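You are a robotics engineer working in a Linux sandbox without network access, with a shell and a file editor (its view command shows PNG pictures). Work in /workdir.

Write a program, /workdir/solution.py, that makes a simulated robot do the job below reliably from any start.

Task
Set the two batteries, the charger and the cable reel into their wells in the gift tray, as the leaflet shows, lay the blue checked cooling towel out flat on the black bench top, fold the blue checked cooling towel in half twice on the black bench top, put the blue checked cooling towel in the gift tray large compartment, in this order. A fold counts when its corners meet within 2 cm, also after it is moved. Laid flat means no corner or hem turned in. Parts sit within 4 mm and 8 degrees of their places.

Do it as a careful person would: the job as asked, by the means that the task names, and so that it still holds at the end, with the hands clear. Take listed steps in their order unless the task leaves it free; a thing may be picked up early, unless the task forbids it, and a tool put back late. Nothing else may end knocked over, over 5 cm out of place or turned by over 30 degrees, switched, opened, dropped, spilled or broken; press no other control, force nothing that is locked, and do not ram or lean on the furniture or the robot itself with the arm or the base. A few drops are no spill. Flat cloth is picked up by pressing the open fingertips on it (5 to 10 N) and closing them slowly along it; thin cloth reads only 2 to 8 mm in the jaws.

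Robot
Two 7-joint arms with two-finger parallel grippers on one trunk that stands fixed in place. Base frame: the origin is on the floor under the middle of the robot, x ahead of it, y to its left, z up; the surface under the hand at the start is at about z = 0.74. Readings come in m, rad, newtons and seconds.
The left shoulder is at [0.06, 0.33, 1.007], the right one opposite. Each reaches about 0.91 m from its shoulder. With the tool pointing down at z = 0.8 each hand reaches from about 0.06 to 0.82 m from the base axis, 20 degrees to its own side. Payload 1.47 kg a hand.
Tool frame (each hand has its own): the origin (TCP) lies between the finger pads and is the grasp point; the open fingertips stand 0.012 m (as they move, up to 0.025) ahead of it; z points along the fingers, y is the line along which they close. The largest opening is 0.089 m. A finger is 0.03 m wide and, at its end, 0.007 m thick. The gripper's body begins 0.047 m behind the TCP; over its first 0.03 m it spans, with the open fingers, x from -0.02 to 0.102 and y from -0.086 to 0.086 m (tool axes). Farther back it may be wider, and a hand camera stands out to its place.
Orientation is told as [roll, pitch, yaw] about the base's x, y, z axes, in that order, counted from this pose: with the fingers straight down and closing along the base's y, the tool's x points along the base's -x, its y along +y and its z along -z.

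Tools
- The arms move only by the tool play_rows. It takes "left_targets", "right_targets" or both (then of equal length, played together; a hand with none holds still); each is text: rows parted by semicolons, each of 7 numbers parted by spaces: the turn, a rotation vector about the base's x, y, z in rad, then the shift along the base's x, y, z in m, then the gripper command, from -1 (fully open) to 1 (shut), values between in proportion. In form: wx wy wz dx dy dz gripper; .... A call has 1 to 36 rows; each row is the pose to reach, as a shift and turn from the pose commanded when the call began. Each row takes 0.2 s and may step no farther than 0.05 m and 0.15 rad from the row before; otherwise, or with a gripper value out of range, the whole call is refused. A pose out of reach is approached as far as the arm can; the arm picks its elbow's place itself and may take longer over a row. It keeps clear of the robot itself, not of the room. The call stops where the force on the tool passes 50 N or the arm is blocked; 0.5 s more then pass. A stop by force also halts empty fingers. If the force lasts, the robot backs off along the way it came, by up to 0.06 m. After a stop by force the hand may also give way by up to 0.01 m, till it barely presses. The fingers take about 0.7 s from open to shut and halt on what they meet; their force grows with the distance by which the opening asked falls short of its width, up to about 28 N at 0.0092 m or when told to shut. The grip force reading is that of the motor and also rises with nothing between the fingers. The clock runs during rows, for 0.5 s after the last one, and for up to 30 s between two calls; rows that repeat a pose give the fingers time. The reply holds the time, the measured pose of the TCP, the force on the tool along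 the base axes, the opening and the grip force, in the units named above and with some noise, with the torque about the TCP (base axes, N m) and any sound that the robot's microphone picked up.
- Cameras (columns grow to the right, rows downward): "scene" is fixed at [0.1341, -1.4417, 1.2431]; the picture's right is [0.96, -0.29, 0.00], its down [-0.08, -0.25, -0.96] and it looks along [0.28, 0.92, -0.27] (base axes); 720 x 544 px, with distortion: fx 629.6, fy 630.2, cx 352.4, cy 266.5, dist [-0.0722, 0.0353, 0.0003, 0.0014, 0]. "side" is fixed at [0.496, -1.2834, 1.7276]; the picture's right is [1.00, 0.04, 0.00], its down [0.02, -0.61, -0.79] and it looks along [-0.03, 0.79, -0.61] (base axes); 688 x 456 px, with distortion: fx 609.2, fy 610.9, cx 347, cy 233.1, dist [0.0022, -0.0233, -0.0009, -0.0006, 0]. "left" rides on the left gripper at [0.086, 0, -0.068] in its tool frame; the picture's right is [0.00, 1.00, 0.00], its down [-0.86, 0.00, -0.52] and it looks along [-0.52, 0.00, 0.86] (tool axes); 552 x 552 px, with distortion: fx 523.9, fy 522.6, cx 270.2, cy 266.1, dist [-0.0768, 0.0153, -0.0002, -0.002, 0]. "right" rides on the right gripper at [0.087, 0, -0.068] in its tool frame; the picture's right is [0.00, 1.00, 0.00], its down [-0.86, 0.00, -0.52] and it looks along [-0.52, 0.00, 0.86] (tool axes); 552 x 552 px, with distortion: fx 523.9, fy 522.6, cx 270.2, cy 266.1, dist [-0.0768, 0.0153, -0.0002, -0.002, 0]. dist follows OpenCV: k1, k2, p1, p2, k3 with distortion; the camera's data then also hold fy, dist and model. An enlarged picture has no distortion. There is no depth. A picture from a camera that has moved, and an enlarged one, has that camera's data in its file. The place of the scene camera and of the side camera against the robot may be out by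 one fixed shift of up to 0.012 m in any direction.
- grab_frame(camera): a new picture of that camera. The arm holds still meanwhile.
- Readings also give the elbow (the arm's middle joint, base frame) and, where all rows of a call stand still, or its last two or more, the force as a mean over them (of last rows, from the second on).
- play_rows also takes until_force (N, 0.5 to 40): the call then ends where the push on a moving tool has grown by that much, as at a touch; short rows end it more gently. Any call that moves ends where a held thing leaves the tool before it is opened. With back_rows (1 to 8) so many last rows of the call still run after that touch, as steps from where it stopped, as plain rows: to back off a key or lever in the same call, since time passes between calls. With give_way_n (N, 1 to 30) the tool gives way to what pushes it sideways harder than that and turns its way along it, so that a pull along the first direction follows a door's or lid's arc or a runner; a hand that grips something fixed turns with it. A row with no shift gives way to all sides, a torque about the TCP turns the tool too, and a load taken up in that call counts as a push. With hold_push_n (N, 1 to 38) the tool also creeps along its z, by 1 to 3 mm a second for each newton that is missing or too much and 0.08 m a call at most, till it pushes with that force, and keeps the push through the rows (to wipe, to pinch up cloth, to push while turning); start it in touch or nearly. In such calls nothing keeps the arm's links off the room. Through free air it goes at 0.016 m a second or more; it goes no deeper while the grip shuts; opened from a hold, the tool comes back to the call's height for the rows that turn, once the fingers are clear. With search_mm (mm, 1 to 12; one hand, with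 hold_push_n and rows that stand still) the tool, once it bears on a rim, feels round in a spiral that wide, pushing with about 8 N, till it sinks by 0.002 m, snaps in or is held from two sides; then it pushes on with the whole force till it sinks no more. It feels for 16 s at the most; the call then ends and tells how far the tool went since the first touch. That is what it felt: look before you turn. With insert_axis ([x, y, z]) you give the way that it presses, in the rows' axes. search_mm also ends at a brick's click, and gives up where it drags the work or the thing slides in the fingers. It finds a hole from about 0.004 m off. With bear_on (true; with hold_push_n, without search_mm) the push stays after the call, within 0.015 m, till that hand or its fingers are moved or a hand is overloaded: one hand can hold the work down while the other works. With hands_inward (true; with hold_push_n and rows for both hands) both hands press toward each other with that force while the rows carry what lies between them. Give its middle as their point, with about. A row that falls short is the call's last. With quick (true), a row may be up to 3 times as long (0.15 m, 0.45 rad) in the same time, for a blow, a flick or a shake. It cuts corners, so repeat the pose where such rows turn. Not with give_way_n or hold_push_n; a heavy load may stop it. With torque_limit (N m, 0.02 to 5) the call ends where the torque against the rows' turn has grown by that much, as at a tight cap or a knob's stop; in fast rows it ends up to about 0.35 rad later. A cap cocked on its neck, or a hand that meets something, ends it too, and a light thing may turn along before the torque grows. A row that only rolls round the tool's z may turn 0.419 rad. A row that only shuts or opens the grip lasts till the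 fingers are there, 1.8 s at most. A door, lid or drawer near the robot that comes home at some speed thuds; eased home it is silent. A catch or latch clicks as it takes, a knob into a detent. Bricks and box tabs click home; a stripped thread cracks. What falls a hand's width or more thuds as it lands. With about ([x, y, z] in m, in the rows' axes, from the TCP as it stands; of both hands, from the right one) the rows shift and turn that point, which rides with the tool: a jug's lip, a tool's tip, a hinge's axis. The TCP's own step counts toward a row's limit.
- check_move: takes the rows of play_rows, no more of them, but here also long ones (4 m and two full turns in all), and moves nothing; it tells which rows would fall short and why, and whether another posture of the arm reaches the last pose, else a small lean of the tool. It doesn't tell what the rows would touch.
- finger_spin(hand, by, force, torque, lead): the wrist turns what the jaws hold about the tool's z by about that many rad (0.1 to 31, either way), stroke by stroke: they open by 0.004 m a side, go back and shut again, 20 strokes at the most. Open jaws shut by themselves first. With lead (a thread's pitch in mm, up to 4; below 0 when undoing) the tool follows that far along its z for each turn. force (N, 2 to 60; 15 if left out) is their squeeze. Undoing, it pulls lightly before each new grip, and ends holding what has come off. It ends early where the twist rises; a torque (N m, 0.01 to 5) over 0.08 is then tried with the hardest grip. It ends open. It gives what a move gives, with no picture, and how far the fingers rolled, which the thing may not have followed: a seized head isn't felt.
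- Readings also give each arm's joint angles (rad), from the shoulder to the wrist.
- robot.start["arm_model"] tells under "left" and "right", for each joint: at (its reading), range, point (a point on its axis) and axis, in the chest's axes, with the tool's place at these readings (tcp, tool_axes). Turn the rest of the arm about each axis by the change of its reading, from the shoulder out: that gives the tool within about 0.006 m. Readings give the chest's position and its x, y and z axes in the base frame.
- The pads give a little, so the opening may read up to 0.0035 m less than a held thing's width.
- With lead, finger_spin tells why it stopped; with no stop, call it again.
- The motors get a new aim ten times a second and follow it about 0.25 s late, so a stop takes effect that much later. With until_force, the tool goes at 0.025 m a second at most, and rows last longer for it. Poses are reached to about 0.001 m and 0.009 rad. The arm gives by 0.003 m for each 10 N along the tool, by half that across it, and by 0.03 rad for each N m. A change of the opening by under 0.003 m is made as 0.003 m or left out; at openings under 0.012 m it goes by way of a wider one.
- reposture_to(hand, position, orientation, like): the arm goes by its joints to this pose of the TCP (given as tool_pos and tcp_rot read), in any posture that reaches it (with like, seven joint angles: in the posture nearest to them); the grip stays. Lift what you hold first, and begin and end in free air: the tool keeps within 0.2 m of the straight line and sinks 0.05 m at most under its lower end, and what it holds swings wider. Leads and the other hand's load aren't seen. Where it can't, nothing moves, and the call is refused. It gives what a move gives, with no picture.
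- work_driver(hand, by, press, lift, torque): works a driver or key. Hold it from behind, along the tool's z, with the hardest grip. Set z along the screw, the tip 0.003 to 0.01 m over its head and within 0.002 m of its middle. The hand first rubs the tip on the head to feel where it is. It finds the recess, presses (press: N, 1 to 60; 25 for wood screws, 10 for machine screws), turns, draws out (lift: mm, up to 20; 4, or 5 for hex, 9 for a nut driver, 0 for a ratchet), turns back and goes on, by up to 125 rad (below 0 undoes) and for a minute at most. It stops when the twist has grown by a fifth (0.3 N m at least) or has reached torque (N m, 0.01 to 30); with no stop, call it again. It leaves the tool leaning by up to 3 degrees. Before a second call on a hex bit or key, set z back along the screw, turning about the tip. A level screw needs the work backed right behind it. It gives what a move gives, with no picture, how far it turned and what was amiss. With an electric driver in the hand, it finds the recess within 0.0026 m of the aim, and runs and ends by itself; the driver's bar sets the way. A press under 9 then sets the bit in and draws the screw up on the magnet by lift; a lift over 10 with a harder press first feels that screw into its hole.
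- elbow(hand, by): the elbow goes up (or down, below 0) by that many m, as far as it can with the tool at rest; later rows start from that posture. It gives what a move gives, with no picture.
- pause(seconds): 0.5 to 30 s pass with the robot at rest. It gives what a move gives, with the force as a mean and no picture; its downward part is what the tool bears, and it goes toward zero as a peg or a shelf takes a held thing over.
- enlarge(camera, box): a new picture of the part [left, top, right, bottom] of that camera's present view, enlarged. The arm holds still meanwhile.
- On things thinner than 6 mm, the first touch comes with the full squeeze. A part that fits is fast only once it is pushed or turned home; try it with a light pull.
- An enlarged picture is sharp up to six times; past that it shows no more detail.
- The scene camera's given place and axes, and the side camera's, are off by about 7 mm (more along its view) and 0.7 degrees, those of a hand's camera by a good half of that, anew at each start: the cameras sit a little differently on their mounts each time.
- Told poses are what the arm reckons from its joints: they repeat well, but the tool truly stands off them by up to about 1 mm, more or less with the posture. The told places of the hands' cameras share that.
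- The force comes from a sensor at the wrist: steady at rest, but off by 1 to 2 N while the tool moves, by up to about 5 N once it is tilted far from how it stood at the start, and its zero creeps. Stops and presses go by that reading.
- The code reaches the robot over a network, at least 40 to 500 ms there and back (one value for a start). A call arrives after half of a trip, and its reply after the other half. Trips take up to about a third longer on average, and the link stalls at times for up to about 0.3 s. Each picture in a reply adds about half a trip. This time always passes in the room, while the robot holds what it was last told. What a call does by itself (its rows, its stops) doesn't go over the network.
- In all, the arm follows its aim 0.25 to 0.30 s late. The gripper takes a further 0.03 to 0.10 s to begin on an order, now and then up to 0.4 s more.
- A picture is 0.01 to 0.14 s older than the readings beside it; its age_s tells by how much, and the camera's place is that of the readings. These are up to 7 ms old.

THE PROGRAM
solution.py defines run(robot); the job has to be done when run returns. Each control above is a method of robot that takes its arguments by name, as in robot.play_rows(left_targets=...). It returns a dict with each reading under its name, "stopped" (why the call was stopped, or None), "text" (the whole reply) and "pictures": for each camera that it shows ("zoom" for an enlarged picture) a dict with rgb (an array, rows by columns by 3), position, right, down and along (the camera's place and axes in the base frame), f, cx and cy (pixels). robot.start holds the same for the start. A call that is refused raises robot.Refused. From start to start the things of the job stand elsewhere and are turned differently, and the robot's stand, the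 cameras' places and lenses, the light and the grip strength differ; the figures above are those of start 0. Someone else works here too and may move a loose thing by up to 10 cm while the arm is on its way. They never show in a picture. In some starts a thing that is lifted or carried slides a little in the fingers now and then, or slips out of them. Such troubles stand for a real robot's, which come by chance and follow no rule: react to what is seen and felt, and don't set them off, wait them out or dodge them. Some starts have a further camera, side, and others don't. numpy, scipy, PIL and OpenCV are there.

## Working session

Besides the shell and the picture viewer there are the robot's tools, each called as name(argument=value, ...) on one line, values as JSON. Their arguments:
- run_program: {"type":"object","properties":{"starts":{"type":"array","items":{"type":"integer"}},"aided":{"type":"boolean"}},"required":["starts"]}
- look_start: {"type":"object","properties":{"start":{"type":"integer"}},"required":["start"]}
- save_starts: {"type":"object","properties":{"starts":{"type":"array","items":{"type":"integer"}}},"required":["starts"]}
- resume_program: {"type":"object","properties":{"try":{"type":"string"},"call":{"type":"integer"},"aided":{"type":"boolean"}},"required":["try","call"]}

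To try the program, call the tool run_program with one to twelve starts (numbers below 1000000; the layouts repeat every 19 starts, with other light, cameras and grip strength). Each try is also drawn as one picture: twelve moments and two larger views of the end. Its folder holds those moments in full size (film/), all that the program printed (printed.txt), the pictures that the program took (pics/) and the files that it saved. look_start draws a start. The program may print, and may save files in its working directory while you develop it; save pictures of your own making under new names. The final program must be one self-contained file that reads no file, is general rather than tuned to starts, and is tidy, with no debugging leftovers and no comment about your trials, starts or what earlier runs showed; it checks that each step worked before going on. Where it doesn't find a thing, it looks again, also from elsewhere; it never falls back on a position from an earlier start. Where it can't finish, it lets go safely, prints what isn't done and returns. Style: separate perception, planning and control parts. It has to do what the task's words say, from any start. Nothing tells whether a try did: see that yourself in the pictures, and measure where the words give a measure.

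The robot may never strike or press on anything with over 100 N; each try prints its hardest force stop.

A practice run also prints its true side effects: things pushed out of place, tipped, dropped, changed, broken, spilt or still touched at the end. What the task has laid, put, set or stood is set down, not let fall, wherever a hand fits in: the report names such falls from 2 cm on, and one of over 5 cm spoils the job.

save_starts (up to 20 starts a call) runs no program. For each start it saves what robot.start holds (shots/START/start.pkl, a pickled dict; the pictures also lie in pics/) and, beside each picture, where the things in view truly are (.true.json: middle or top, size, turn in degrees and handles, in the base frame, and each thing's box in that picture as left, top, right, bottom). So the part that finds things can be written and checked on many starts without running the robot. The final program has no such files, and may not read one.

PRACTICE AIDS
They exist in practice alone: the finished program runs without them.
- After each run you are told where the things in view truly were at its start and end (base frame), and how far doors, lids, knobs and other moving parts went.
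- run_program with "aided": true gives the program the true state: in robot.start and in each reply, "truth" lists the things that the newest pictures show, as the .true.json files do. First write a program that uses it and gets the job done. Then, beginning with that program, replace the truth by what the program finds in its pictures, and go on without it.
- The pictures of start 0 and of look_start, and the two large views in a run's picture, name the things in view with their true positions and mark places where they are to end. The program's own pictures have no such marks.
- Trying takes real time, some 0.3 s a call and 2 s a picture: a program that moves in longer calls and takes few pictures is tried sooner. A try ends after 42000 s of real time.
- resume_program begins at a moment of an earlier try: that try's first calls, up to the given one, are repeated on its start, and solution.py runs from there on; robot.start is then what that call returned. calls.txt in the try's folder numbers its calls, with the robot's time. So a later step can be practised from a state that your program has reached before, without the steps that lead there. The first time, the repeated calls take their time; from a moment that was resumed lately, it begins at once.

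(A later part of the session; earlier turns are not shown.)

```bash
cd /workdir/runs; ls -ld --time-style=full-iso 09[5-8]* | awk '{print $6,$7,$9}'; for d in 098_*; do echo $d $(wc -l < $d/calls.txt) $(tail -1 $d/calls.txt | cut -c1-60); done; ls 098_start103
```

```text
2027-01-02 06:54:01.011708403 095_start67
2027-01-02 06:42:34.195679434 095_start68
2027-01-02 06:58:21.167719376 095_start69
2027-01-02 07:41:41.867829069 095_start70
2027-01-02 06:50:02.583698346 095_start71
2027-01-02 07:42:58.267832291 095_start72
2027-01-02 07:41:39.051828950 095_start73
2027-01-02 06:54:08.195708706 095_start74
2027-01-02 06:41:18.375676236 095_start75
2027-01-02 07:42:21.791830753 095_start76
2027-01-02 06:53:37.279707402 095_start77
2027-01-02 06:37:57.447667761 095_start78
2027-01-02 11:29:29.852405562 096_start79
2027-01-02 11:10:06.512356494 096_start80
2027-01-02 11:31:26.604410486 096_start81
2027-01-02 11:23:02.080389206 096_start82
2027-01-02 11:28:06.264402036 096_start83
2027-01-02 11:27:37.536400824 096_start84
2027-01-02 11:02:09.292336366 096_start85
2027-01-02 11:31:46.796411338 096_start86
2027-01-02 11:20:24.944382578 096_start87
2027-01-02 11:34:27.776418128 096_start88
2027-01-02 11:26:34.708398174 096_start89
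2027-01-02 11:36:43.600423856 096_start90
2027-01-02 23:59:29.522303573 097_start100
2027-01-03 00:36:39.778397641 097_start101
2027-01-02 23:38:10.670249633 097_start102
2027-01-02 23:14:27.750189616 097_start91
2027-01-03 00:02:34.362311369 097_start92
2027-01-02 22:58:09.470148354 097_start93
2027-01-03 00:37:36.130400018 097_start94
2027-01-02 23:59:12.530302856 097_start95
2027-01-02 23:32:32.038235350 097_start96
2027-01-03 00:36:32.886397350 097_start97
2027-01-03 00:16:41.722347109 097_start98
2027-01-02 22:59:59.558152998 097_start99
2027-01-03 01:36:04.778548007 098_start103
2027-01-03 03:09:56.678785551 098_start104
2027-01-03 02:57:59.586755305 098_start105
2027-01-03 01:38:52.998555102 098_start106
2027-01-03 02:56:14.538750875 098_start107
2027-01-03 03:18:22.254806875 098_start108
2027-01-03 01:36:57.878550247 098_start109
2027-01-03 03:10:34.198787134 098_start110
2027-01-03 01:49:26.094581805 098_start111
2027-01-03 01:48:55.398580510 098_start112
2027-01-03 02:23:09.094667132 098_start113
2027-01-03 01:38:35.126554348 098_start114
098_start103 382 382 718.4 s play_rows
098_start104 1293 1293 2516.3 s play_rows
098_start105 1187 1187 2268.1 s play_rows
098_start106 376 376 783.2 s play_rows
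098_start107 1053 1053 2063.4 s play_rows
098_start108 1259 1259 2402.6 s play_rows
098_start109 377 377 699.9 s play_rows
098_start110 1463 1463 2661.7 s play_rows
098_start111 519 519 977.2 s play_rows
098_start112 498 498 910.5 s play_rows
098_start113 900 900 1646.8 s play_rows
098_start114 446 446 809.6 s play_rows
calls.txt
film
film.png
pics
printed.txt
solution.py
```

```bash
cd /workdir/dev; cat u.py u1.py u2.py x5.py; diff old/v97/e_cloth.py e_cloth.py; diff old/v97/c_cloth.py c_cloth.py; ls old
```

```text
"""helpers for unaided runs: pictures from pics/"""
from env import *
import json,re
def pics(run):
    r,s=run.split('s'); return sorted((f for f in glob.glob('/workdir/runs/%s_start%s/pics/*.png'%(r,s)) if num(f)),key=num)
def pic(f):
    p=json.load(open(f[:-4]+'.json')); p['rgb']=cv2.imread(f)[...,::-1].copy(); return p
def num(f): return int(os.path.basename(f).split('_')[0])
def view(f): return View(pic(f),np.zeros(6))
def plan(f,half=.15,N=380,z=.745,c=None):
    v=view(f); c=v.on_level(v.middle,z)[0] if c is None else c
    g=(np.arange(N)-N/2)*2*half/N; X,Y=np.meshgrid(c[0]-g,c[1]-g,indexing='ij')
    return np.clip(v.sample(np.dstack([X,Y,np.full(X.shape,z)]))[...,::-1],0,255).astype(np.uint8).copy()
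if __name__=='__main__':
    # u.py COLS SIZE HALF run:nums|a-b   (HALF 0 = raw)
    ims=[];lab=[]; half=float(sys.argv[3])
    for a in sys.argv[4:]:
        run,nums=a.split(':'); F={num(f):f for f in pics(run)}
        for t in nums.split(','):
            lo,_,hi=t.partition('-')
            for n in range(int(lo),int(hi or lo)+1):
                if n in F: ims.append(plan(F[n],half,int(sys.argv[2])) if half else cv2.imread(F[n])); lab.append('%s:%d'%(run[4:],n))
    mont('/workdir/v/a.jpg',ims,int(sys.argv[1]),int(sys.argv[2]),labels=lab)
"""u1.py RUN STARTS: list pictures by kind (camera distance), with towel area"""
from u import *
for s in sys.argv[2:]:
    run=sys.argv[1]+'s'+s; out=[]
    calls=[l.split() for l in open('/workdir/runs/%s_start%s/calls.txt'%(sys.argv[1],s))]; grabs=[c for c in calls if c[3]=='grab_frame']
    for f,g in zip(pics(run),grabs):
        v=view(f); c=v.on_level(v.middle,BENCH_Z)[0]; d=np.linalg.norm(v.centre-at_height(c,BENCH_Z))
        if num(f)<25: continue
        k={52:'F',40:'Q0',36:'q',38:'T',46:'s',45:'k'}.get(round(d*100),'.')
        out.append(k if k in '.s' else ' %s%d(%s)'%(k,num(f),g[0]) if k in('Q0','T') else ' %s%d'%(k,num(f)))
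    print(s,''.join(out),'\n')
"""u2.py RUN STARTS: flap offset (across, along) on the bench and in the tray"""
from u import *
from t18 import sheet_of
mm = lambda v: (np.asarray(v) * 1000).round().astype(int)
sh,_=sheet_of(glob.glob('/workdir/runs/095_start75/snap_041_*')[0]); PH=sh.corner_phases()
def kind(v):
    c=v.on_level(v.middle,BENCH_Z)[0]; return {52:'F',40:'Q0',36:'q',38:'T',46:'s',45:'k'}.get(round(100*np.linalg.norm(v.centre-at_height(c,BENCH_Z))),'.')
def edge_ok(v): return lambda P: np.ones(P.shape[:2],bool)
if __name__=='__main__':
  for s in sys.argv[2:]:
    run=sys.argv[1]+'s'+s; F=pics(run); V=[view(f) for f in F]; K=[kind(v) for v in V]
    calls=[l.split() for l in open('/workdir/runs/%s_start%s/calls.txt'%(sys.argv[1],s))]; G=[int(c[0]) for c in calls if c[3]=='grab_frame']; T=[float(c[1]) for c in calls]
    tray=ph=None; out=''
    for i,(f,v,k) in enumerate(zip(F,V,K)):
        if k=='k' and (t:=find_tray(v)): tray=t
        if k=='F':
            a=WorkArea(tray.centre[0]-.24,tray); S=Sheet(v,functools.partial(a.shows_bench,v))
            if S.shape and S.shape.is_like(FLAT,.016): ph=S.corner_phases()
        if k=='Q0': print(s,out) if out else 0; out='Q%d'%num(f)
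        if k=='q' and K[i-1]!='T':
            S=Sheet(v,functools.partial(a.shows_bench,v),BENCH_Z+.006)
            if S.shape: top,outer=S.stack_at(S.shape.corners[0],ph[3][::-1],1,3); out+=' %s'%mm(outer.edges@(top.p-outer.p))
        if k=='T' and K[i-1]!='T': out+=' | tow %d calls %.0fs'%(G[i]-G[i-1],T[G[i]-1]-T[G[i-1]-1])+' dts '+' '.join('%.1f'%x for x in np.diff(T[G[i-1]-1:G[i]])[3:-12])
        if k=='q' and K[i-1]=='T':
            seen=blue_cloth(V[i-1],tray); corner,_=leading_corner(seen,tray.points([-0.2,0.2,0.])[:2])
            S=Sheet(v,functools.partial(a.shows_bench,v),TRAY_FLOOR+.006); top,outer=S.stack_at(corner,ph[3][::-1],1,4); out+=' | tray %s g%d'%(mm(outer.edges@(top.p-outer.p)),mm(top.gap_to(outer)))
    print(s,out)
_run = run
_ci = ClothHandler.__init__
def _init(s, b):
    _ci(s, b); note('edge', s.area.edge, s.area.middle, 'call', _D.calls); _D.area = s.area
    pickle.dump((b.tray.centre, b.tray.yaw, b.eyes.mount, s.area.edge), open('state.pkl', 'wb'))
ClothHandler.__init__ = _init
trace(ClothHandler, 'shake_out'); trace(Folder, 'put_in_tray', 'fold_twice')
FORCE = False
def force(name):
    f = getattr(Folder, name); n = [0]
    def g(s):
        r = f(s); n[0] += 1
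        if n[0] == 1 and not _D.again: note('FORCED', name, r); return False
        return r
    setattr(Folder, name, g)
_D.again = False
_so = ClothHandler.shake_out
def _shake(s):
    _D.again = _D.again or _D.folded; return _so(s)
ClothHandler.shake_out = _shake
_D.folded = False
_fi = Folder.__init__
def _finit(s, *a):
    _D.again = _D.folded; _D.folded = True; _fi(s, *a)
Folder.__init__ = _finit
def run(robot):
    import os, re
    m = re.search(r'start(\d+)', os.getcwd())
    if FORCE: force('put_in_tray' if not m or int(m[1]) % 3 else 'fold_twice')
    pickle.dump({a: b for a, b in robot.start.items() if a not in ('pictures', 'truth', 'text')}, open('record.pkl', 'wb'))
    try: _run(Counting(robot))
    except Exception:
        import traceback; note('CRASH', traceback.format_exc()); print('CRASH')
    note('END', _D.arms.reading['clock'], time.time() - T0)
4a5,8
> PATIENCE = 2900  # seconds, after which the towel is not laid out any more
> LAST_ROUND = PATIENCE - 800
> 
> 
52c56
<     def hover_over(self, grips, spots, yaws):
---
>     def hover_over(self, grip, spots, yaws):
54c58
<         self.arms.approach({hand: grips[hand].start(hand, spot, yaws[hand]).shifted(0.075 * UP).but(opening=FULL_OPENING)
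---
>         self.arms.approach({hand: grip.start(hand, spot, yaws[hand]).shifted(0.075 * UP).but(opening=FULL_OPENING)
72c76,77
<             arms.move({hand: grip.pose(hand, spot, yaw, grip.opening, tips_of(arms.pose[hand])[2])}, settle=3, hold_push_n=grip.push)
---
>             height = tips_of(arms.pose[hand])[2]
>             arms.move({hand: grip.pose(hand, spot, yaw, grip.opening, height)}, settle=3, hold_push_n=grip.push)
80,81c85,86
<     def take(self, grip, spots, yaws):
<         """Pinches the towel at spots on its edge, as much deeper as a tip is missing there. Returns the poses at the pinch."""
---
>     def take(self, grips, spots, yaws):
>         """Pinches the towel at spots on its edge, deeper where a tip is missing. Returns the poses at the pinch."""
83c88
<         for hand, spot in self.hover_over(dict.fromkeys(spots, grip), spots, yaws).items():
---
>         for hand, spot in self.hover_over(grips[0], spots, yaws).items():
85c90
<             _, poses[hand] = self.pinch_by_any(hand, [grip, grip.deeper()], spot, yaws[hand])
---
>             _, poses[hand] = self.pinch_by_any(hand, grips, spot, yaws[hand])
100a106,109
>         note("lifted", arms.opening(hand) * 1000)
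>         if arms.opening(hand) <= grip.partial:
>             arms.move({hand: [pinched, grip.start(hand, spot, yaw)]}, jaw=0.012)
>             raise Slipped
233,234c242,243
<         for lap in range(20):
<             sheet, flat = (self.cloth.survey(), False) if anew and not lap else self.smooth_out()
---
>         while self.arms.clock < PATIENCE:
>             sheet, flat = (self.cloth.survey(), False) if anew and not before else self.smooth_out()
299c308
<         self.cloth.take(CORNER_GRIP, corners, {hand: leading_yaw(hand, corner) for hand, corner in corners.items()})
---
>         self.cloth.take(CORNER_GRIPS, corners, {hand: leading_yaw(hand, corner) for hand, corner in corners.items()})
327c336
<         cloth.take(CORNER_GRIP, {"left": first}, {"left": leading_yaw("left", first)})
---
>         cloth.take(CORNER_GRIPS, {"left": first}, {"left": leading_yaw("left", first)})
339,340c348,349
<         self.cloth.carry({"left": [tip_pose("left", now.p[:2], 0.2, now.yaw), tip_pose("left", (start[0], now.p[1]), 0.45, yaw)]
<                           + [tip_pose("left", xy, max(height, 0.02), yaw) for xy, height in line]})
---
>         lift = [tip_pose("left", now.p[:2], 0.2, now.yaw), tip_pose("left", (start[0], now.p[1]), 0.45, yaw)]
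>         self.cloth.carry({"left": lift + [tip_pose("left", xy, max(height, 0.02), yaw) for xy, height in line]})
344c353
<         """With one corner in the left hand, the right takes its neighbour on a long edge, if need be by way of the diagonal."""
---
>         """The right hand takes the corner that shares a long edge with the held one, if need be via the diagonal."""
356c365
<                 cloth.take(CORNER_GRIP, {"right": neighbour}, {"right": leading_yaw("right", neighbour)})
---
>                 cloth.take(CORNER_GRIPS, {"right": neighbour}, {"right": leading_yaw("right", neighbour)})
364c373
<                 cloth.take(CORNER_GRIP, {"right": tip}, {"right": jaw_yaw("right", tip)})
---
>                 cloth.take(CORNER_GRIPS, {"right": tip}, {"right": jaw_yaw("right", tip)})
406c415
<             seen = cloth.hover_over(dict.fromkeys(HANDS, CORNER_GRIP), spots, yaws)
---
>             seen = cloth.hover_over(CORNER_GRIP, spots, yaws)
425a435
>         yaw = jaw_yaw("left", spot)
427c437,438
<             start = self.take_both_layers("left", spot)
---
>             cloth.hover_over(TWO_LAYER_GRIP, {"left": spot}, {"left": yaw})
>             _, start = cloth.pinch_by_any("left", FOLDING_GRIPS, spot, yaw)
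440,454d450
<     def take_both_layers(self, hand, spot):
<         """Pinches an end of the towel until the jaws are full and no layer stays behind. Returns the pose at the pinch."""
<         cloth, grip, yaw = self.cloth, TWO_LAYER_GRIP, jaw_yaw(hand, spot)
<         cloth.hover_over({hand: grip}, {hand: spot}, {hand: yaw})
<         for _ in range(4):
<             with contextlib.suppress(Slipped):
<                 start = cloth.pinch(hand, grip, spot, yaw)
<                 note("lifted", self.arms.opening(hand) * 1000)
<                 if self.arms.opening(hand) > 0.0032 and not cloth.sheet(cloth.eyes.look(hand)).covers(spot.p + 0.01 * spot.inward):
<                     return start
<                 note("left behind", _D.n - 1)
<                 self.arms.move({hand: [start, grip.start(hand, spot, yaw)]}, jaw=0.012)
<             grip = replace(grip, thick=grip.thick + 0.0003)
<         raise Slipped
< 
514c510
<                     start = cloth.pinch(hand, FOUR_LAYER_GRIP, corner, yaws[hand])
---
>                     _, start = cloth.pinch_by_any(hand, TOWING_GRIPS, corner, yaws[hand])
516,517c512,515
<                     start = cloth.take(FOUR_LAYER_GRIP, {hand: corner}, yaws)[hand]
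<                 cloth.carry({hand: towing_path(hand, start, bearing, tray)}, step=0.025)
---
>                     start = cloth.take(TOWING_GRIPS, {hand: corner}, yaws)[hand]
>                 path = towing_path(hand, start, bearing, tray)
>                 for first in range(0, len(path), 4):  # the layers settle between short legs
>                     cloth.carry({hand: path[first:first + 4]}, step=0.025)
549c547
<         top, outer = sheet.stack_at(corner, self.phases[3][::-1], 1, 3)
---
>         top, outer = sheet.stack_at(corner, self.phases[3][::-1], 1, 4)
556a555
>     """A towel that does not come out neat is opened and folded anew, as long as there is time."""
558c557
<     for lap in range(5):
---
>     for lap in itertools.count():
563,564c562,564
<         towed = folder.fold_twice()
<         if towed and folder.put_in_tray():
---
>         neat = folder.fold_twice()
>         towed = neat or bench.arms.clock > LAST_ROUND and folder.lies_like(QUARTER, 0.02)
>         if towed and folder.put_in_tray() and neat:
566c566,568
<     raise Unfinished("the towel does not lie folded in the tray")
---
>         if bench.arms.clock > LAST_ROUND:
>             raise Unfinished("the towel's corners do not meet in the tray")
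>         print("The towel is not neat %s: folding it anew." % ("in the tray" if towed else "on the bench"))
78c78
<     and `slack` how far the hand goes inward as it lifts."""
---
>     `slack` how far the hand goes inward as it lifts, and `partial` the thickest catch that still lacks a layer."""
85a86
>     partial: float = 0.0
88c89,92
<         return replace(self, depth=self.depth + 0.006, least=0.001)
---
>         return replace(self, depth=self.depth + 0.006, least=0.001, partial=0.0)
> 
>     def steeper(self, by):
>         return replace(self, thick=self.thick + by)
99c103
<         return replace(self, thick=self.thick + (0.0006 + 0.1 * self.thick) * np.clip((lever - 0.007) / 0.02, -1, 1))
---
>         return self.steeper((0.0006 + 0.1 * self.thick) * np.clip((lever - 0.007) / 0.02, -1, 1))
109,110c113,114
< TWO_LAYER_GRIP = Grip(0.06, 0.044, 9, 0.002, slide=0.005, slack=0.012)  # a taut lift would drag the top layer
< FOUR_LAYER_GRIP = Grip(0.056, 0.034, 9, 0.004, slide=0.012)  # without the slide, the lower layers hang slack and lag
---
> TWO_LAYER_GRIP = Grip(0.06, 0.044, 9, 0.002, slide=0.005, slack=0.012, partial=0.0032)  # a taut lift drags the top layer
> FOUR_LAYER_GRIP = Grip(0.056, 0.034, 9, 0.004, slide=0.012, partial=0.0027)  # without the slide, the lower layers lag
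113a118,121
> CORNER_GRIPS = [CORNER_GRIP, CORNER_GRIP.deeper()]
> FOLDING_GRIPS = [TWO_LAYER_GRIP.steeper(0.0003 * count) for count in range(4)]
> TOWING_GRIPS = [FOUR_LAYER_GRIP, FOUR_LAYER_GRIP.steeper(0.0008), FOUR_LAYER_GRIP.deeper()]
> 
119,120c127
<     grips = [CORNER_GRIP, CORNER_GRIP.deeper()]
<     return [TIP_GRIP, *grips] if hand == "left" and corner.blunt > 0.003 else grips
---
>     return [TIP_GRIP, *CORNER_GRIPS] if hand == "left" and corner.blunt > 0.003 else CORNER_GRIPS
133c140,141
<     return [grip.pose(hand, replace(corner, p=corner.p + share * shift), yaw, opening, height) for share, opening in stations]
---
>     return [grip.pose(hand, replace(corner, p=corner.p + share * shift), yaw, opening, height)
>             for share, opening in stations]
143c151,152
<     strokes = [(at(0.074, 0.085), at(0.074, -0.015)), (at(0.122, 0.09), at(0.122, -0.015)), (at(0.05, 0.085), at(0.0, -0.012))]
---
>     strokes = [(at(0.074, 0.085), at(0.074, -0.015)), (at(0.122, 0.09), at(0.122, -0.015)),
>                (at(0.05, 0.085), at(0.0, -0.012))]
207c216,217
<         steering, step = np.interp(shares, [0.0, 0.06, 0.25, 0.42, 0.6, 0.8, 1.0], [0.0, *values[1:]]), values[0] / len(shares)
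---
>         steering = np.interp(shares, [0.0, 0.06, 0.25, 0.42, 0.6, 0.8, 1.0], [0.0, *values[1:]])
>         step = values[0] / len(shares)
244c254,255
<     return [tip_pose(hand, middle + share * (goal - middle), 0.014, yaw + share * turn, opening=0.07) for share in np.linspace(0, 1, 9)]
---
>     return [tip_pose(hand, middle + share * (goal - middle), 0.014, yaw + share * turn, opening=0.07)
>             for share in np.linspace(0, 1, 9)]
c_cloth_028.py
e_cloth_028.py
v46
v47
v59
v62
v67
v82
v92
v94
v95
v96
v97
```

```bash
cd /workdir/runs; grep -n "def put_in_tray" -A38 096_start79/solution.py | head -70; grep -n "FOUR_LAYER_GRIP =" 09[2-8]_start{31,50,67,79,91,103}/solution.py 2>/dev/null; sed -n '/^_run = run/,$p' 096_start79/solution.py
```

```text
2204:    def put_in_tray(self):
2205-        """Tows the towel by its closed corner, where all layers hang together. True if it then lies folded in the tray."""
2206-        cloth, bench, shape, hand = self.cloth, self.cloth.bench, self.sheet.shape, "right"
2207-        bench.park("left")
2208-        bench.locate_tray()
2209-        tray = self.area.tray = bench.tray
2210-        corner, bearing = shape.corners[2], angle_of(shape.points[2] - shape.points[0])
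2211-        for _ in range(5):
2212-            note("== tow", corner.p, bearing)
2213-            yaws = {hand: jaw_yaw(hand, corner, 1.5 * (tray.yaw + PACKED_BEARING - bearing))}
2214-            try:
2215-                _D.stages = True
2216-                if tray.covers(corner.p, 0.05):
2217-                    self.arms.approach({hand: FOUR_LAYER_GRIP.start(hand, corner, yaws[hand]).shifted(0.075 * UP)})
2218-                    start = cloth.pinch(hand, FOUR_LAYER_GRIP, corner, yaws[hand])
2219-                else:
2220-                    start = cloth.take(FOUR_LAYER_GRIP, {hand: corner}, yaws)[hand]
2221-                path = towing_path(hand, start, bearing, tray)
2222-                for part in (path[:3], path[3:7], path[7:12], path[12:-8], path[-8:]) if len(path) > 21 else [path]:
2223-                    cloth.carry({hand: part}, step=0.025)
2224-                    stage(cloth, hand, "towed")
2225-                _D.stages = False
2226-                cloth.release(hand, opening=0.04)
2227-            except Slipped:
2228-                cloth.let_go()
2229-            grip = tips_of(self.arms.pose[hand])[:2]
2230-            bearing += self.arms.pose[hand].yaw - yaws[hand]
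2231-            cloth.last_seen = grip - 0.1 * heading(bearing)
2232-            seen = blue_cloth(cloth.view_from_above(hand, cloth.last_seen, 0.38), tray)
2233-            note("packed", _D.n - 1, len(seen) and (bounding_box(seen), room_in_compartment(seen, tray)), tips())
2234-            if not is_folded_twice(seen):
2235-                break
2236-            if room_in_compartment(seen, tray) > -0.025:
2237-                return self.settle_in_tray(hand, seen)
2238-            corner, bearing = leading_corner(seen, grip)
2239-            if not can_pinch(hand, corner, tray, FOUR_LAYER_GRIP):
2240-                break
2241-        return False
2242-
092_start31/solution.py:1040:FOUR_LAYER_GRIP = Grip(0.056, 0.034, 9, 0.004, slide=0.012)  # without the slide, the lower layers hang slack and lag
094_start50/solution.py:1048:FOUR_LAYER_GRIP = Grip(0.056, 0.034, 9, 0.004, slide=0.012)  # without the slide, the lower layers hang slack and lag
095_start67/solution.py:1066:FOUR_LAYER_GRIP = Grip(0.056, 0.034, 9, 0.004, slide=0.012)  # without the slide, the lower layers hang slack and lag
096_start79/solution.py:1068:FOUR_LAYER_GRIP = Grip(0.056, 0.034, 9, 0.004, slide=0.012)  # without the slide, the lower layers hang slack and lag
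097_start91/solution.py:1068:FOUR_LAYER_GRIP = Grip(0.056, 0.034, 9, 0.004, slide=0.012)  # without the slide, the lower layers hang slack and lag
098_start103/solution.py:1074:FOUR_LAYER_GRIP = Grip(0.056, 0.034, 9, 0.004, slide=0.012, partial=0.0027)  # without the slide, the lower layers lag
_run = run
_ci = ClothHandler.__init__
def _init(s, b):
    _ci(s, b); note('edge', s.area.edge, s.area.middle, 'call', _D.calls); _D.area = s.area
    pickle.dump((b.tray.centre, b.tray.yaw, b.eyes.mount, s.area.edge), open('state.pkl', 'wb'))
ClothHandler.__init__ = _init
trace(ClothHandler, 'shake_out'); trace(Folder, 'put_in_tray')
def run(robot):
    import os, re
    m = re.search(r'start(\d+)', os.getcwd())
    k = int(m[1]) if m else int(abs(robot.start['left_tool_pos'][0] + robot.start['right_tool_pos'][1]) * 1e4 + .5)
    VARIANT[:] = [(0, .005), (1, 0.), (1, .005)][k % 3]; note('VARIANT', VARIANT, os.getcwd())
    try: _run(Counting(robot))
    except Exception:
        import traceback; note('CRASH', traceback.format_exc()); print('CRASH')
    note('END', _D.arms.reading['clock'], time.time() - T0)
```

```bash
cd /workdir/dev; cat d_ctl.py; cat dbg2.py mk.sh mkf.py
```

```text
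# ---------------------------------------------------------------- control
class Arms:
    """Moves the hands through poses and keeps the newest readings."""

    def __init__(self, robot):
        self.robot = robot
        self.reading = robot.start
        self.pose = {}
        for hand in HANDS:
            self.pose[hand] = Pose(np.zeros(3), 0.0, opening=robot.start[hand + "_opening"])
        self._take(robot.start)

    def _take(self, reply):
        self.reading = reply
        for hand, old in self.pose.items():
            axes = Rotation.from_euler("xyz", reply[hand + "_tcp_rot"]).as_matrix() @ TOOL_DOWN
            self.pose[hand] = Pose.from_axes(reply[hand + "_tool_pos"], axes, old.yaw, old.opening)

    @property
    def clock(self):
        return self.reading["clock"]

    def opening(self, hand):
        return self.reading[hand + "_opening"]

    def force(self, hand):
        return np.array(self.reading.get(hand + "_mean force", self.reading[hand + "_force"]))

    def load(self, hand):
        return np.concatenate([self.force(hand), self.reading[hand + "_wrist_torque"]])

    def _rows(self, hand, poses):
        start = self.pose[hand]
        rows = []
        for pose in poses:
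            turn = Rotation.from_matrix(pose.axes @ start.axes.T).as_rotvec()
            grip = np.clip(1 - 2 * pose.opening / FULL_OPENING, -1, 1)
            rows.append(" ".join("%.5f" % v for v in (*turn, *(pose.p - start.p), grip)))
        return "; ".join(rows)

    def _sample(self, paths, step, turn, jaw):
        """Cuts the hands' waypoint lists into rows of equal number."""
        rows = {hand: [] for hand in paths}
        last = {hand: self.pose[hand] for hand in paths}
        for goals in zip(*paths.values()):
            goals = dict(zip(paths, goals))
            count = max(max(np.linalg.norm(goals[h].p - last[h].p) / step,
                            last[h].turn_to(goals[h]) / turn,
                            abs(goals[h].opening - last[h].opening) / jaw) for h in paths)
            count = max(1, math.ceil(count - 1e-6))
            for hand in paths:
                rows[hand] += [last[hand].toward(goals[hand], (k + 1) / count) for k in range(count)]
            last = goals
        return rows

    def move(self, paths, step=0.04, turn=0.14, jaw=0.03, settle=0, **options):
        """Takes each hand through its waypoints. Returns why it stopped early, or None."""
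        paths = {h: [p] if isinstance(p, Pose) else list(p) for h, p in paths.items()}
        for hand in paths:
            paths[hand] += paths[hand][-1:] * settle
        for _ in range(8):
            rows = self._sample(paths, step, turn, jaw)
            count = min(36, *map(len, rows.values()))
            while count > 1 and any(self.pose[h].turn_to(p) > 3.0 for h in rows for p in rows[h][:count]):
                count -= 1
            reply = self.robot.play_rows(
                **{h + "_targets": self._rows(h, rows[h][:count]) for h in rows}, **options)
            for hand in rows:
                old, new = self.pose[hand], rows[hand][count - 1]
                self.pose[hand] = old.but(yaw=(old.yaw + new.yaw) / 2, opening=new.opening)
            self._take(reply)
            paths = {hand: rows[hand][count:] for hand in rows}
            if reply["stopped"] or not any(paths.values()):
                break
        return reply["stopped"]

    def pause(self, seconds):
        self._take(self.robot.pause(seconds=seconds))

    def swing(self, hand, pose):
        """Takes a hand to a pose by its joints, ending with the elbow up and the wrist untwisted."""
        azimuth = angle_of(wrist_offset(hand, pose))
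        side = -1 if hand == "left" else 1
        like = [side * azimuth, -0.1, 0.0, 1.9, 0.0, 1.2, side * (azimuth - pose.yaw) - math.pi]
        turn = Rotation.from_matrix(pose.axes @ TOOL_DOWN).as_euler("xyz")
        reply = self.robot.reposture_to(hand=hand, position=pose.p.tolist(), orientation=turn.tolist(), like=like)
        self.pose[hand] = self.pose[hand].but(yaw=pose.yaw)
        self._take(reply)

    def is_twisted(self, hand):
        joints = self.reading[hand + "_joint angles"]
        return abs(joints[2]) > 0.9 or abs(joints[4]) > 0.7 or joints[5] < 0

    def straighten(self, hand):
        """Brings a drifted arm back to its plain posture, with the hand where it is."""
        if self.is_twisted(hand):
            with contextlib.suppress(self.robot.Refused):
                self.swing(hand, self.pose[hand])

    def approach(self, goals):
        """Takes empty hands to their goals; long ways are made by the joints, so that the arms arrive untwisted."""
        for hand, goal in goals.items():
            now = self.pose[hand]
            if self.is_twisted(hand) or np.linalg.norm((goal.p - now.p)[:2]) > 0.15 or now.turn_to(goal) > 1.7:
                self.move({hand: within_reach(hand, now.at_z(max(now.p[2], 0.9)))})
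                with contextlib.suppress(self.robot.Refused):
                    self.swing(hand, within_reach(hand, goal.at_z(max(goal.p[2], 0.92))))
        return self.travel(goals, clear=0.83)

    def is_at(self, hand, pose):
        return np.linalg.norm(self.pose[hand].p - pose.p) < 0.008 and self.pose[hand].turn_to(pose) < 0.06

    def travel(self, goals, clear=0.0):
        """Takes hands through free air, no lower on the way than `clear`, and sees that they arrive."""
        paths = {}
        for hand, goal in goals.items():
            now = self.pose[hand]
            path = [now.at_z(max(now.p[2], clear)), goal.at_z(max(goal.p[2], clear)), goal]
            paths[hand] = [within_reach(hand, pose) for pose in path]
        for _ in range(2):
            if self.move(paths) and any(np.linalg.norm(self.force(hand)) > 15 for hand in goals):
                self.move({hand: self.pose[hand].shifted(0.05 * UP) for hand in goals})
            if all(self.is_at(hand, path[-1]) for hand, path in paths.items()):
                return True
            paths = {hand: path[1:] or path for hand, path in paths.items()}
        for hand, path in paths.items():
            if not self.is_at(hand, path[-1]):
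                self.move({hand: self.pose[hand].at_z(max(self.pose[hand].p[2], 0.9))})
                try:
                    self.swing(hand, path[-1].at_z(max(path[-1].p[2], 0.9)))
                except self.robot.Refused:
                    return False
                self.move({hand: path[-1]})
        return all(self.is_at(hand, path[-1]) for hand, path in paths.items())


class Eyes:
    """Takes pictures with the hands' cameras and keeps what is known about their mounts."""

    def __init__(self, robot):
        self.robot = robot
        self.mount = {hand: np.zeros(6) for hand in HANDS}

    def look(self, hand):
        return View(self.robot.grab_frame(camera=hand)["pictures"][hand], self.mount[hand])


# ---- debug layer (not in the final file)
import time, pickle
T0 = time.time()
np.set_printoptions(precision=3, suppress=True, linewidth=200)
def _fmt(x):
    if isinstance(x, (float, np.floating)): return "%.3f" % x
    if isinstance(x, (tuple, list)): return "(" + " ".join(_fmt(v) for v in x) + ")"
    return str(x)
def note(*a):
    with open("log.txt", "a") as f: f.write(" ".join(_fmt(x) for x in a) + "\n")
class _D: n = 0; calls = 0; truth = None; arms = None; area = None
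_take0 = Arms._take
def _take(s, r): _D.arms = s; _take0(s, r)
Arms._take = _take
_move0 = Arms.move
def _move(s, paths, **k):
    r = _move0(s, paths, **k)
    for h, p in paths.items():
        g = p if isinstance(p, Pose) else list(p)[-1]
        if not r and 'hold_push_n' not in k and (np.linalg.norm(g.p - s.pose[h].p) > 0.009 or g.turn_to(s.pose[h]) > 0.05):
            note('SHORT', h, g.p, g.yaw, g.lean, s.pose[h].p, s.pose[h].yaw, s.pose[h].lean, s.reading[h + '_joint angles'])
    if r and 'changed by as much' not in r: note('STOP', r, s.reading['clock'], *[s.pose[h].p for h in paths])
    return r
Arms.move = _move
def _look(s, hand):
    r = s.robot.grab_frame(camera=hand)
    pic = dict(r['pictures'][hand]); pic['truth'] = _D.truth = r.get('truth'); pic['mount'] = s.mount[hand]
    if _D.area: pic['area'] = (_D.area.edge, _D.area.tray.centre, _D.area.tray.yaw)
    pic['pose'] = {h: vars(p) for h, p in _D.arms.pose.items()}
    pickle.dump(pic, open('snap_%03d_%s.pkl' % (_D.n, hand), 'wb')); _D.n += 1
    return View(pic, s.mount[hand])
Eyes.look = _look
def trace(cls, *names):
    for name in names:
        def wrapped(*a, _f=getattr(cls, name), _n=name, **k):
            r = _f(*a, **k)
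            d = (r.p, r.yaw, r.misfit * 1000) if isinstance(r, Part) else r if isinstance(r, (bool, float, type(None), np.bool_)) else type(r).__name__
            note('<', _n, 'snap', _D.n, 't %.0f real %.0f' % (_D.arms.reading['clock'], time.time() - T0), d)
            return r
        setattr(cls, name, wrapped)
_fm = fit_mount
def fit_mount(s):
    m, e = _fm(s); note('mount', s[0][1].kind.name, (m * 1000).round(1), e.round(1)); return m, e
trace(Bench, 'get_to_know')
trace(PartSetter, 'try_to_set')
def check_held(e, tray, old, o):
    ts = [t for t in _D.truth or [] if e.kind.name in t['name']]
    t = min(ts, key=lambda t: np.linalg.norm(t['centre'] - e.p), default=None)
    note('held', e.kind.name[:3], _D.n - 1, t and ((t['centre'] - e.p) * 1000).round(1), t and t['tilt'], 'o', o, 'tray', ((tray.centre - old.centre) * 1000).round(1), tray.quality)
STILL = 1.0
def towel_truth():
    t = [t for t in _D.truth or [] if 'towel' in t['name']]
    if not t: return t
    c = np.array(t[0]['own_corners']); d = np.linalg.norm(c[:, None] - c, axis=2).max()
    return (str(c.round(3).tolist()).replace(' ', ''), t[0].get('lies_open'), 'spread %.0f' % (d * 1000) if d < 0.1 else '')
def resumed_bench(robot):
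    """Rebuilds the program's state at a resumed moment from /workdir/dev/state."""
    b = Bench(robot)
    for h, sg in (('left', 1), ('right', -1)):
        j = robot.start[h + '_joint angles']
        b.arms.pose[h].yaw = wrap(b.arms.pose[h].yaw, angle_of(wrist_offset(h, b.arms.pose[h])) + sg * (math.pi + j[6]))
        if b.arms.opening(h) < 0.012 and robot.start[h + '_grip_force'] > 10: b.arms.pose[h].opening = 0.
    return b
CAP = 11000
mm = lambda v: (np.asarray(v) * 1000).round().astype(int)
def tips():
    t = [t for t in _D.truth or [] if 'towel' in t['name']]
    if not t: return ''
    c = np.array(t[0]['own_corners']); D = np.linalg.norm(c[:, None] - c, axis=2); f = lambda v: '%d,%d,%d' % tuple(mm(v))
    if D.max() < .15: return ' '.join(f(v - [*c.mean(0)[:2], .741]) for v in c) + ' SPREAD %.0f' % (D.max() * 1000)
    o = np.argsort(c[:, 1]); return ' '.join('%d%d:%s z%d' % (*sorted(p), f(c[max(p)] - c[min(p)]), 1000 * c[p, 2].max() - 741) for p in (o[:2], o[2:]))
trace(Spreader, 'lay_out', 'lay_triangle', 'trail')
_sv = ClothHandler.survey
def _survey(s, *a, **k):
    _D.area = s.area
    if time.time() - T0 > CAP: raise Unfinished('time cap')
    r = _sv(s, *a, **k); sh = r.shape
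    note('survey', _D.n - 1, 'call', _D.calls, r.area / TOWEL_LONG / TOWEL_SHORT, sh and ((sh.sides * 1000).round(), round(sh.ragged * 1000), [round(c.blunt * 1000) for c in sh.corners]), *((towel_truth() or []) if r.area > .07 or not sh else [tips()])); return r
ClothHandler.survey = _survey
def zoom(a, h, box=(176, 270, 376, 470)):
    r = a.robot.enlarge(camera=h, box=list(box))
    pic = dict(r['pictures']['zoom']); pic['truth'] = _D.truth = r.get('truth')
    pickle.dump(pic, open('snap_%03d_z%s.pkl' % (_D.n, h[0]), 'wb')); _D.n += 1
def peek(cloth, tag, hand='left'):
    cloth.eyes.look(hand); note(tag, _D.n - 1, *(towel_truth() or []), *[(tips_of(cloth.arms.pose[h]), cloth.arms.force(h)) for h in HANDS if cloth.holds(h)])
class Counting:
    def __init__(s, robot): s._r = robot
    def __getattr__(s, n):
        v = getattr(s._r, n)
        if n in ('start', 'Refused'): return v
        def f(**k):
            _D.calls += 1
            try: r = v(**k)
            except s._r.Refused as e:
                pickle.dump((n, k, None), open('record.pkl', 'ab')); note('REFUSED', n, str(e)[:100]); raise
            pickle.dump((n, k, {a: b for a, b in r.items() if a not in ('pictures', 'truth', 'text')}), open('record.pkl', 'ab'))
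            return r
        return f
def scene(c, p, half=45, cam='scene'):
    pic = c.arms.robot.grab_frame(camera=cam)['pictures'][cam]; u, v = View(pic).pixels(p)
    r = c.arms.robot.enlarge(camera=cam, box=[int(u - half), int(v - half), int(u + half), int(v + half)])
    pic = dict(r['pictures']['zoom']); pic['truth'] = _D.truth = r.get('truth')
    pickle.dump(pic, open('snap_%03d_zs.pkl' % _D.n, 'wb')); _D.n += 1
_tr0 = Arms.travel
def _travel(s, goals, clear=0.0):
    j0 = {h: s.reading[h + '_joint angles'] for h in goals}
    r = _tr0(s, goals, clear)
    for h in goals:
        j = s.reading[h + '_joint angles']
        if JOINTS and (abs(j[2]) > 0.7 or abs(j[4]) > 0.7): note('J', h, s.pose[h].p, s.pose[h].yaw, np.round(j0[h][:6], 1), np.round(j[:6], 1))
    return r
Arms.travel = _travel
JOINTS = False
def true_part(kind, xy):
    ts = [t for t in _D.truth or [] if kind.name in t['name']]
    if kind is BATTERY and len(ts) > 1: return [(t['centre'], t['tilt']) for t in ts]
    return [(t['centre'], t['yaw'], t['tilt']) for t in ts]
trace(PartSetter, 'clear_tray', 'take_out')
def rel(tag, cloth=None, hand=None):
    """corners relative to the lowest one, mm"""
    t = [t for t in _D.truth or [] if 'towel' in t['name']]
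    if not t: return note(tag, _D.n - 1, 'no truth')
    c = np.array(t[0]['own_corners']); d = np.linalg.norm(c[:, None] - c, axis=2).max()
    note(tag, _D.n - 1, c.mean(0)[:2], ' '.join('%d,%d,%d' % tuple(v) for v in ((c - [*c.mean(0)[:2], .741]) * 1000).round()), 'SPREAD %.0f' % (d * 1000))
#!/bin/bash
cd /workdir/dev; cat a_head.py b_see.py b_tray.py $(ls b_cloth.py 2>/dev/null) c_plan.py $(ls c_cloth.py 2>/dev/null) d_ctl.py e_parts.py $(ls e_cloth.py 2>/dev/null) dbg2.py "$@" > ../solution.py; python3 -m py_compile ../solution.py
"""mkf.py [OUT]: the final file = dev parts without their debug statements"""
import re, sys
s = ''.join(open('/workdir/dev/%s.py' % f).read() for f in 'a_head b_see b_tray b_cloth c_plan c_cloth d_ctl e_parts e_cloth'.split())
s = re.sub(r'\n +(note|check_held)\(.*', '', s)
assert not re.search(r'\b(note|_D|mm|towel_truth|true_part|peek|stage)\(|_D\.', s)
open(sys.argv[1] if len(sys.argv) > 1 else '/workdir/solution.py', 'w').write(s)
```

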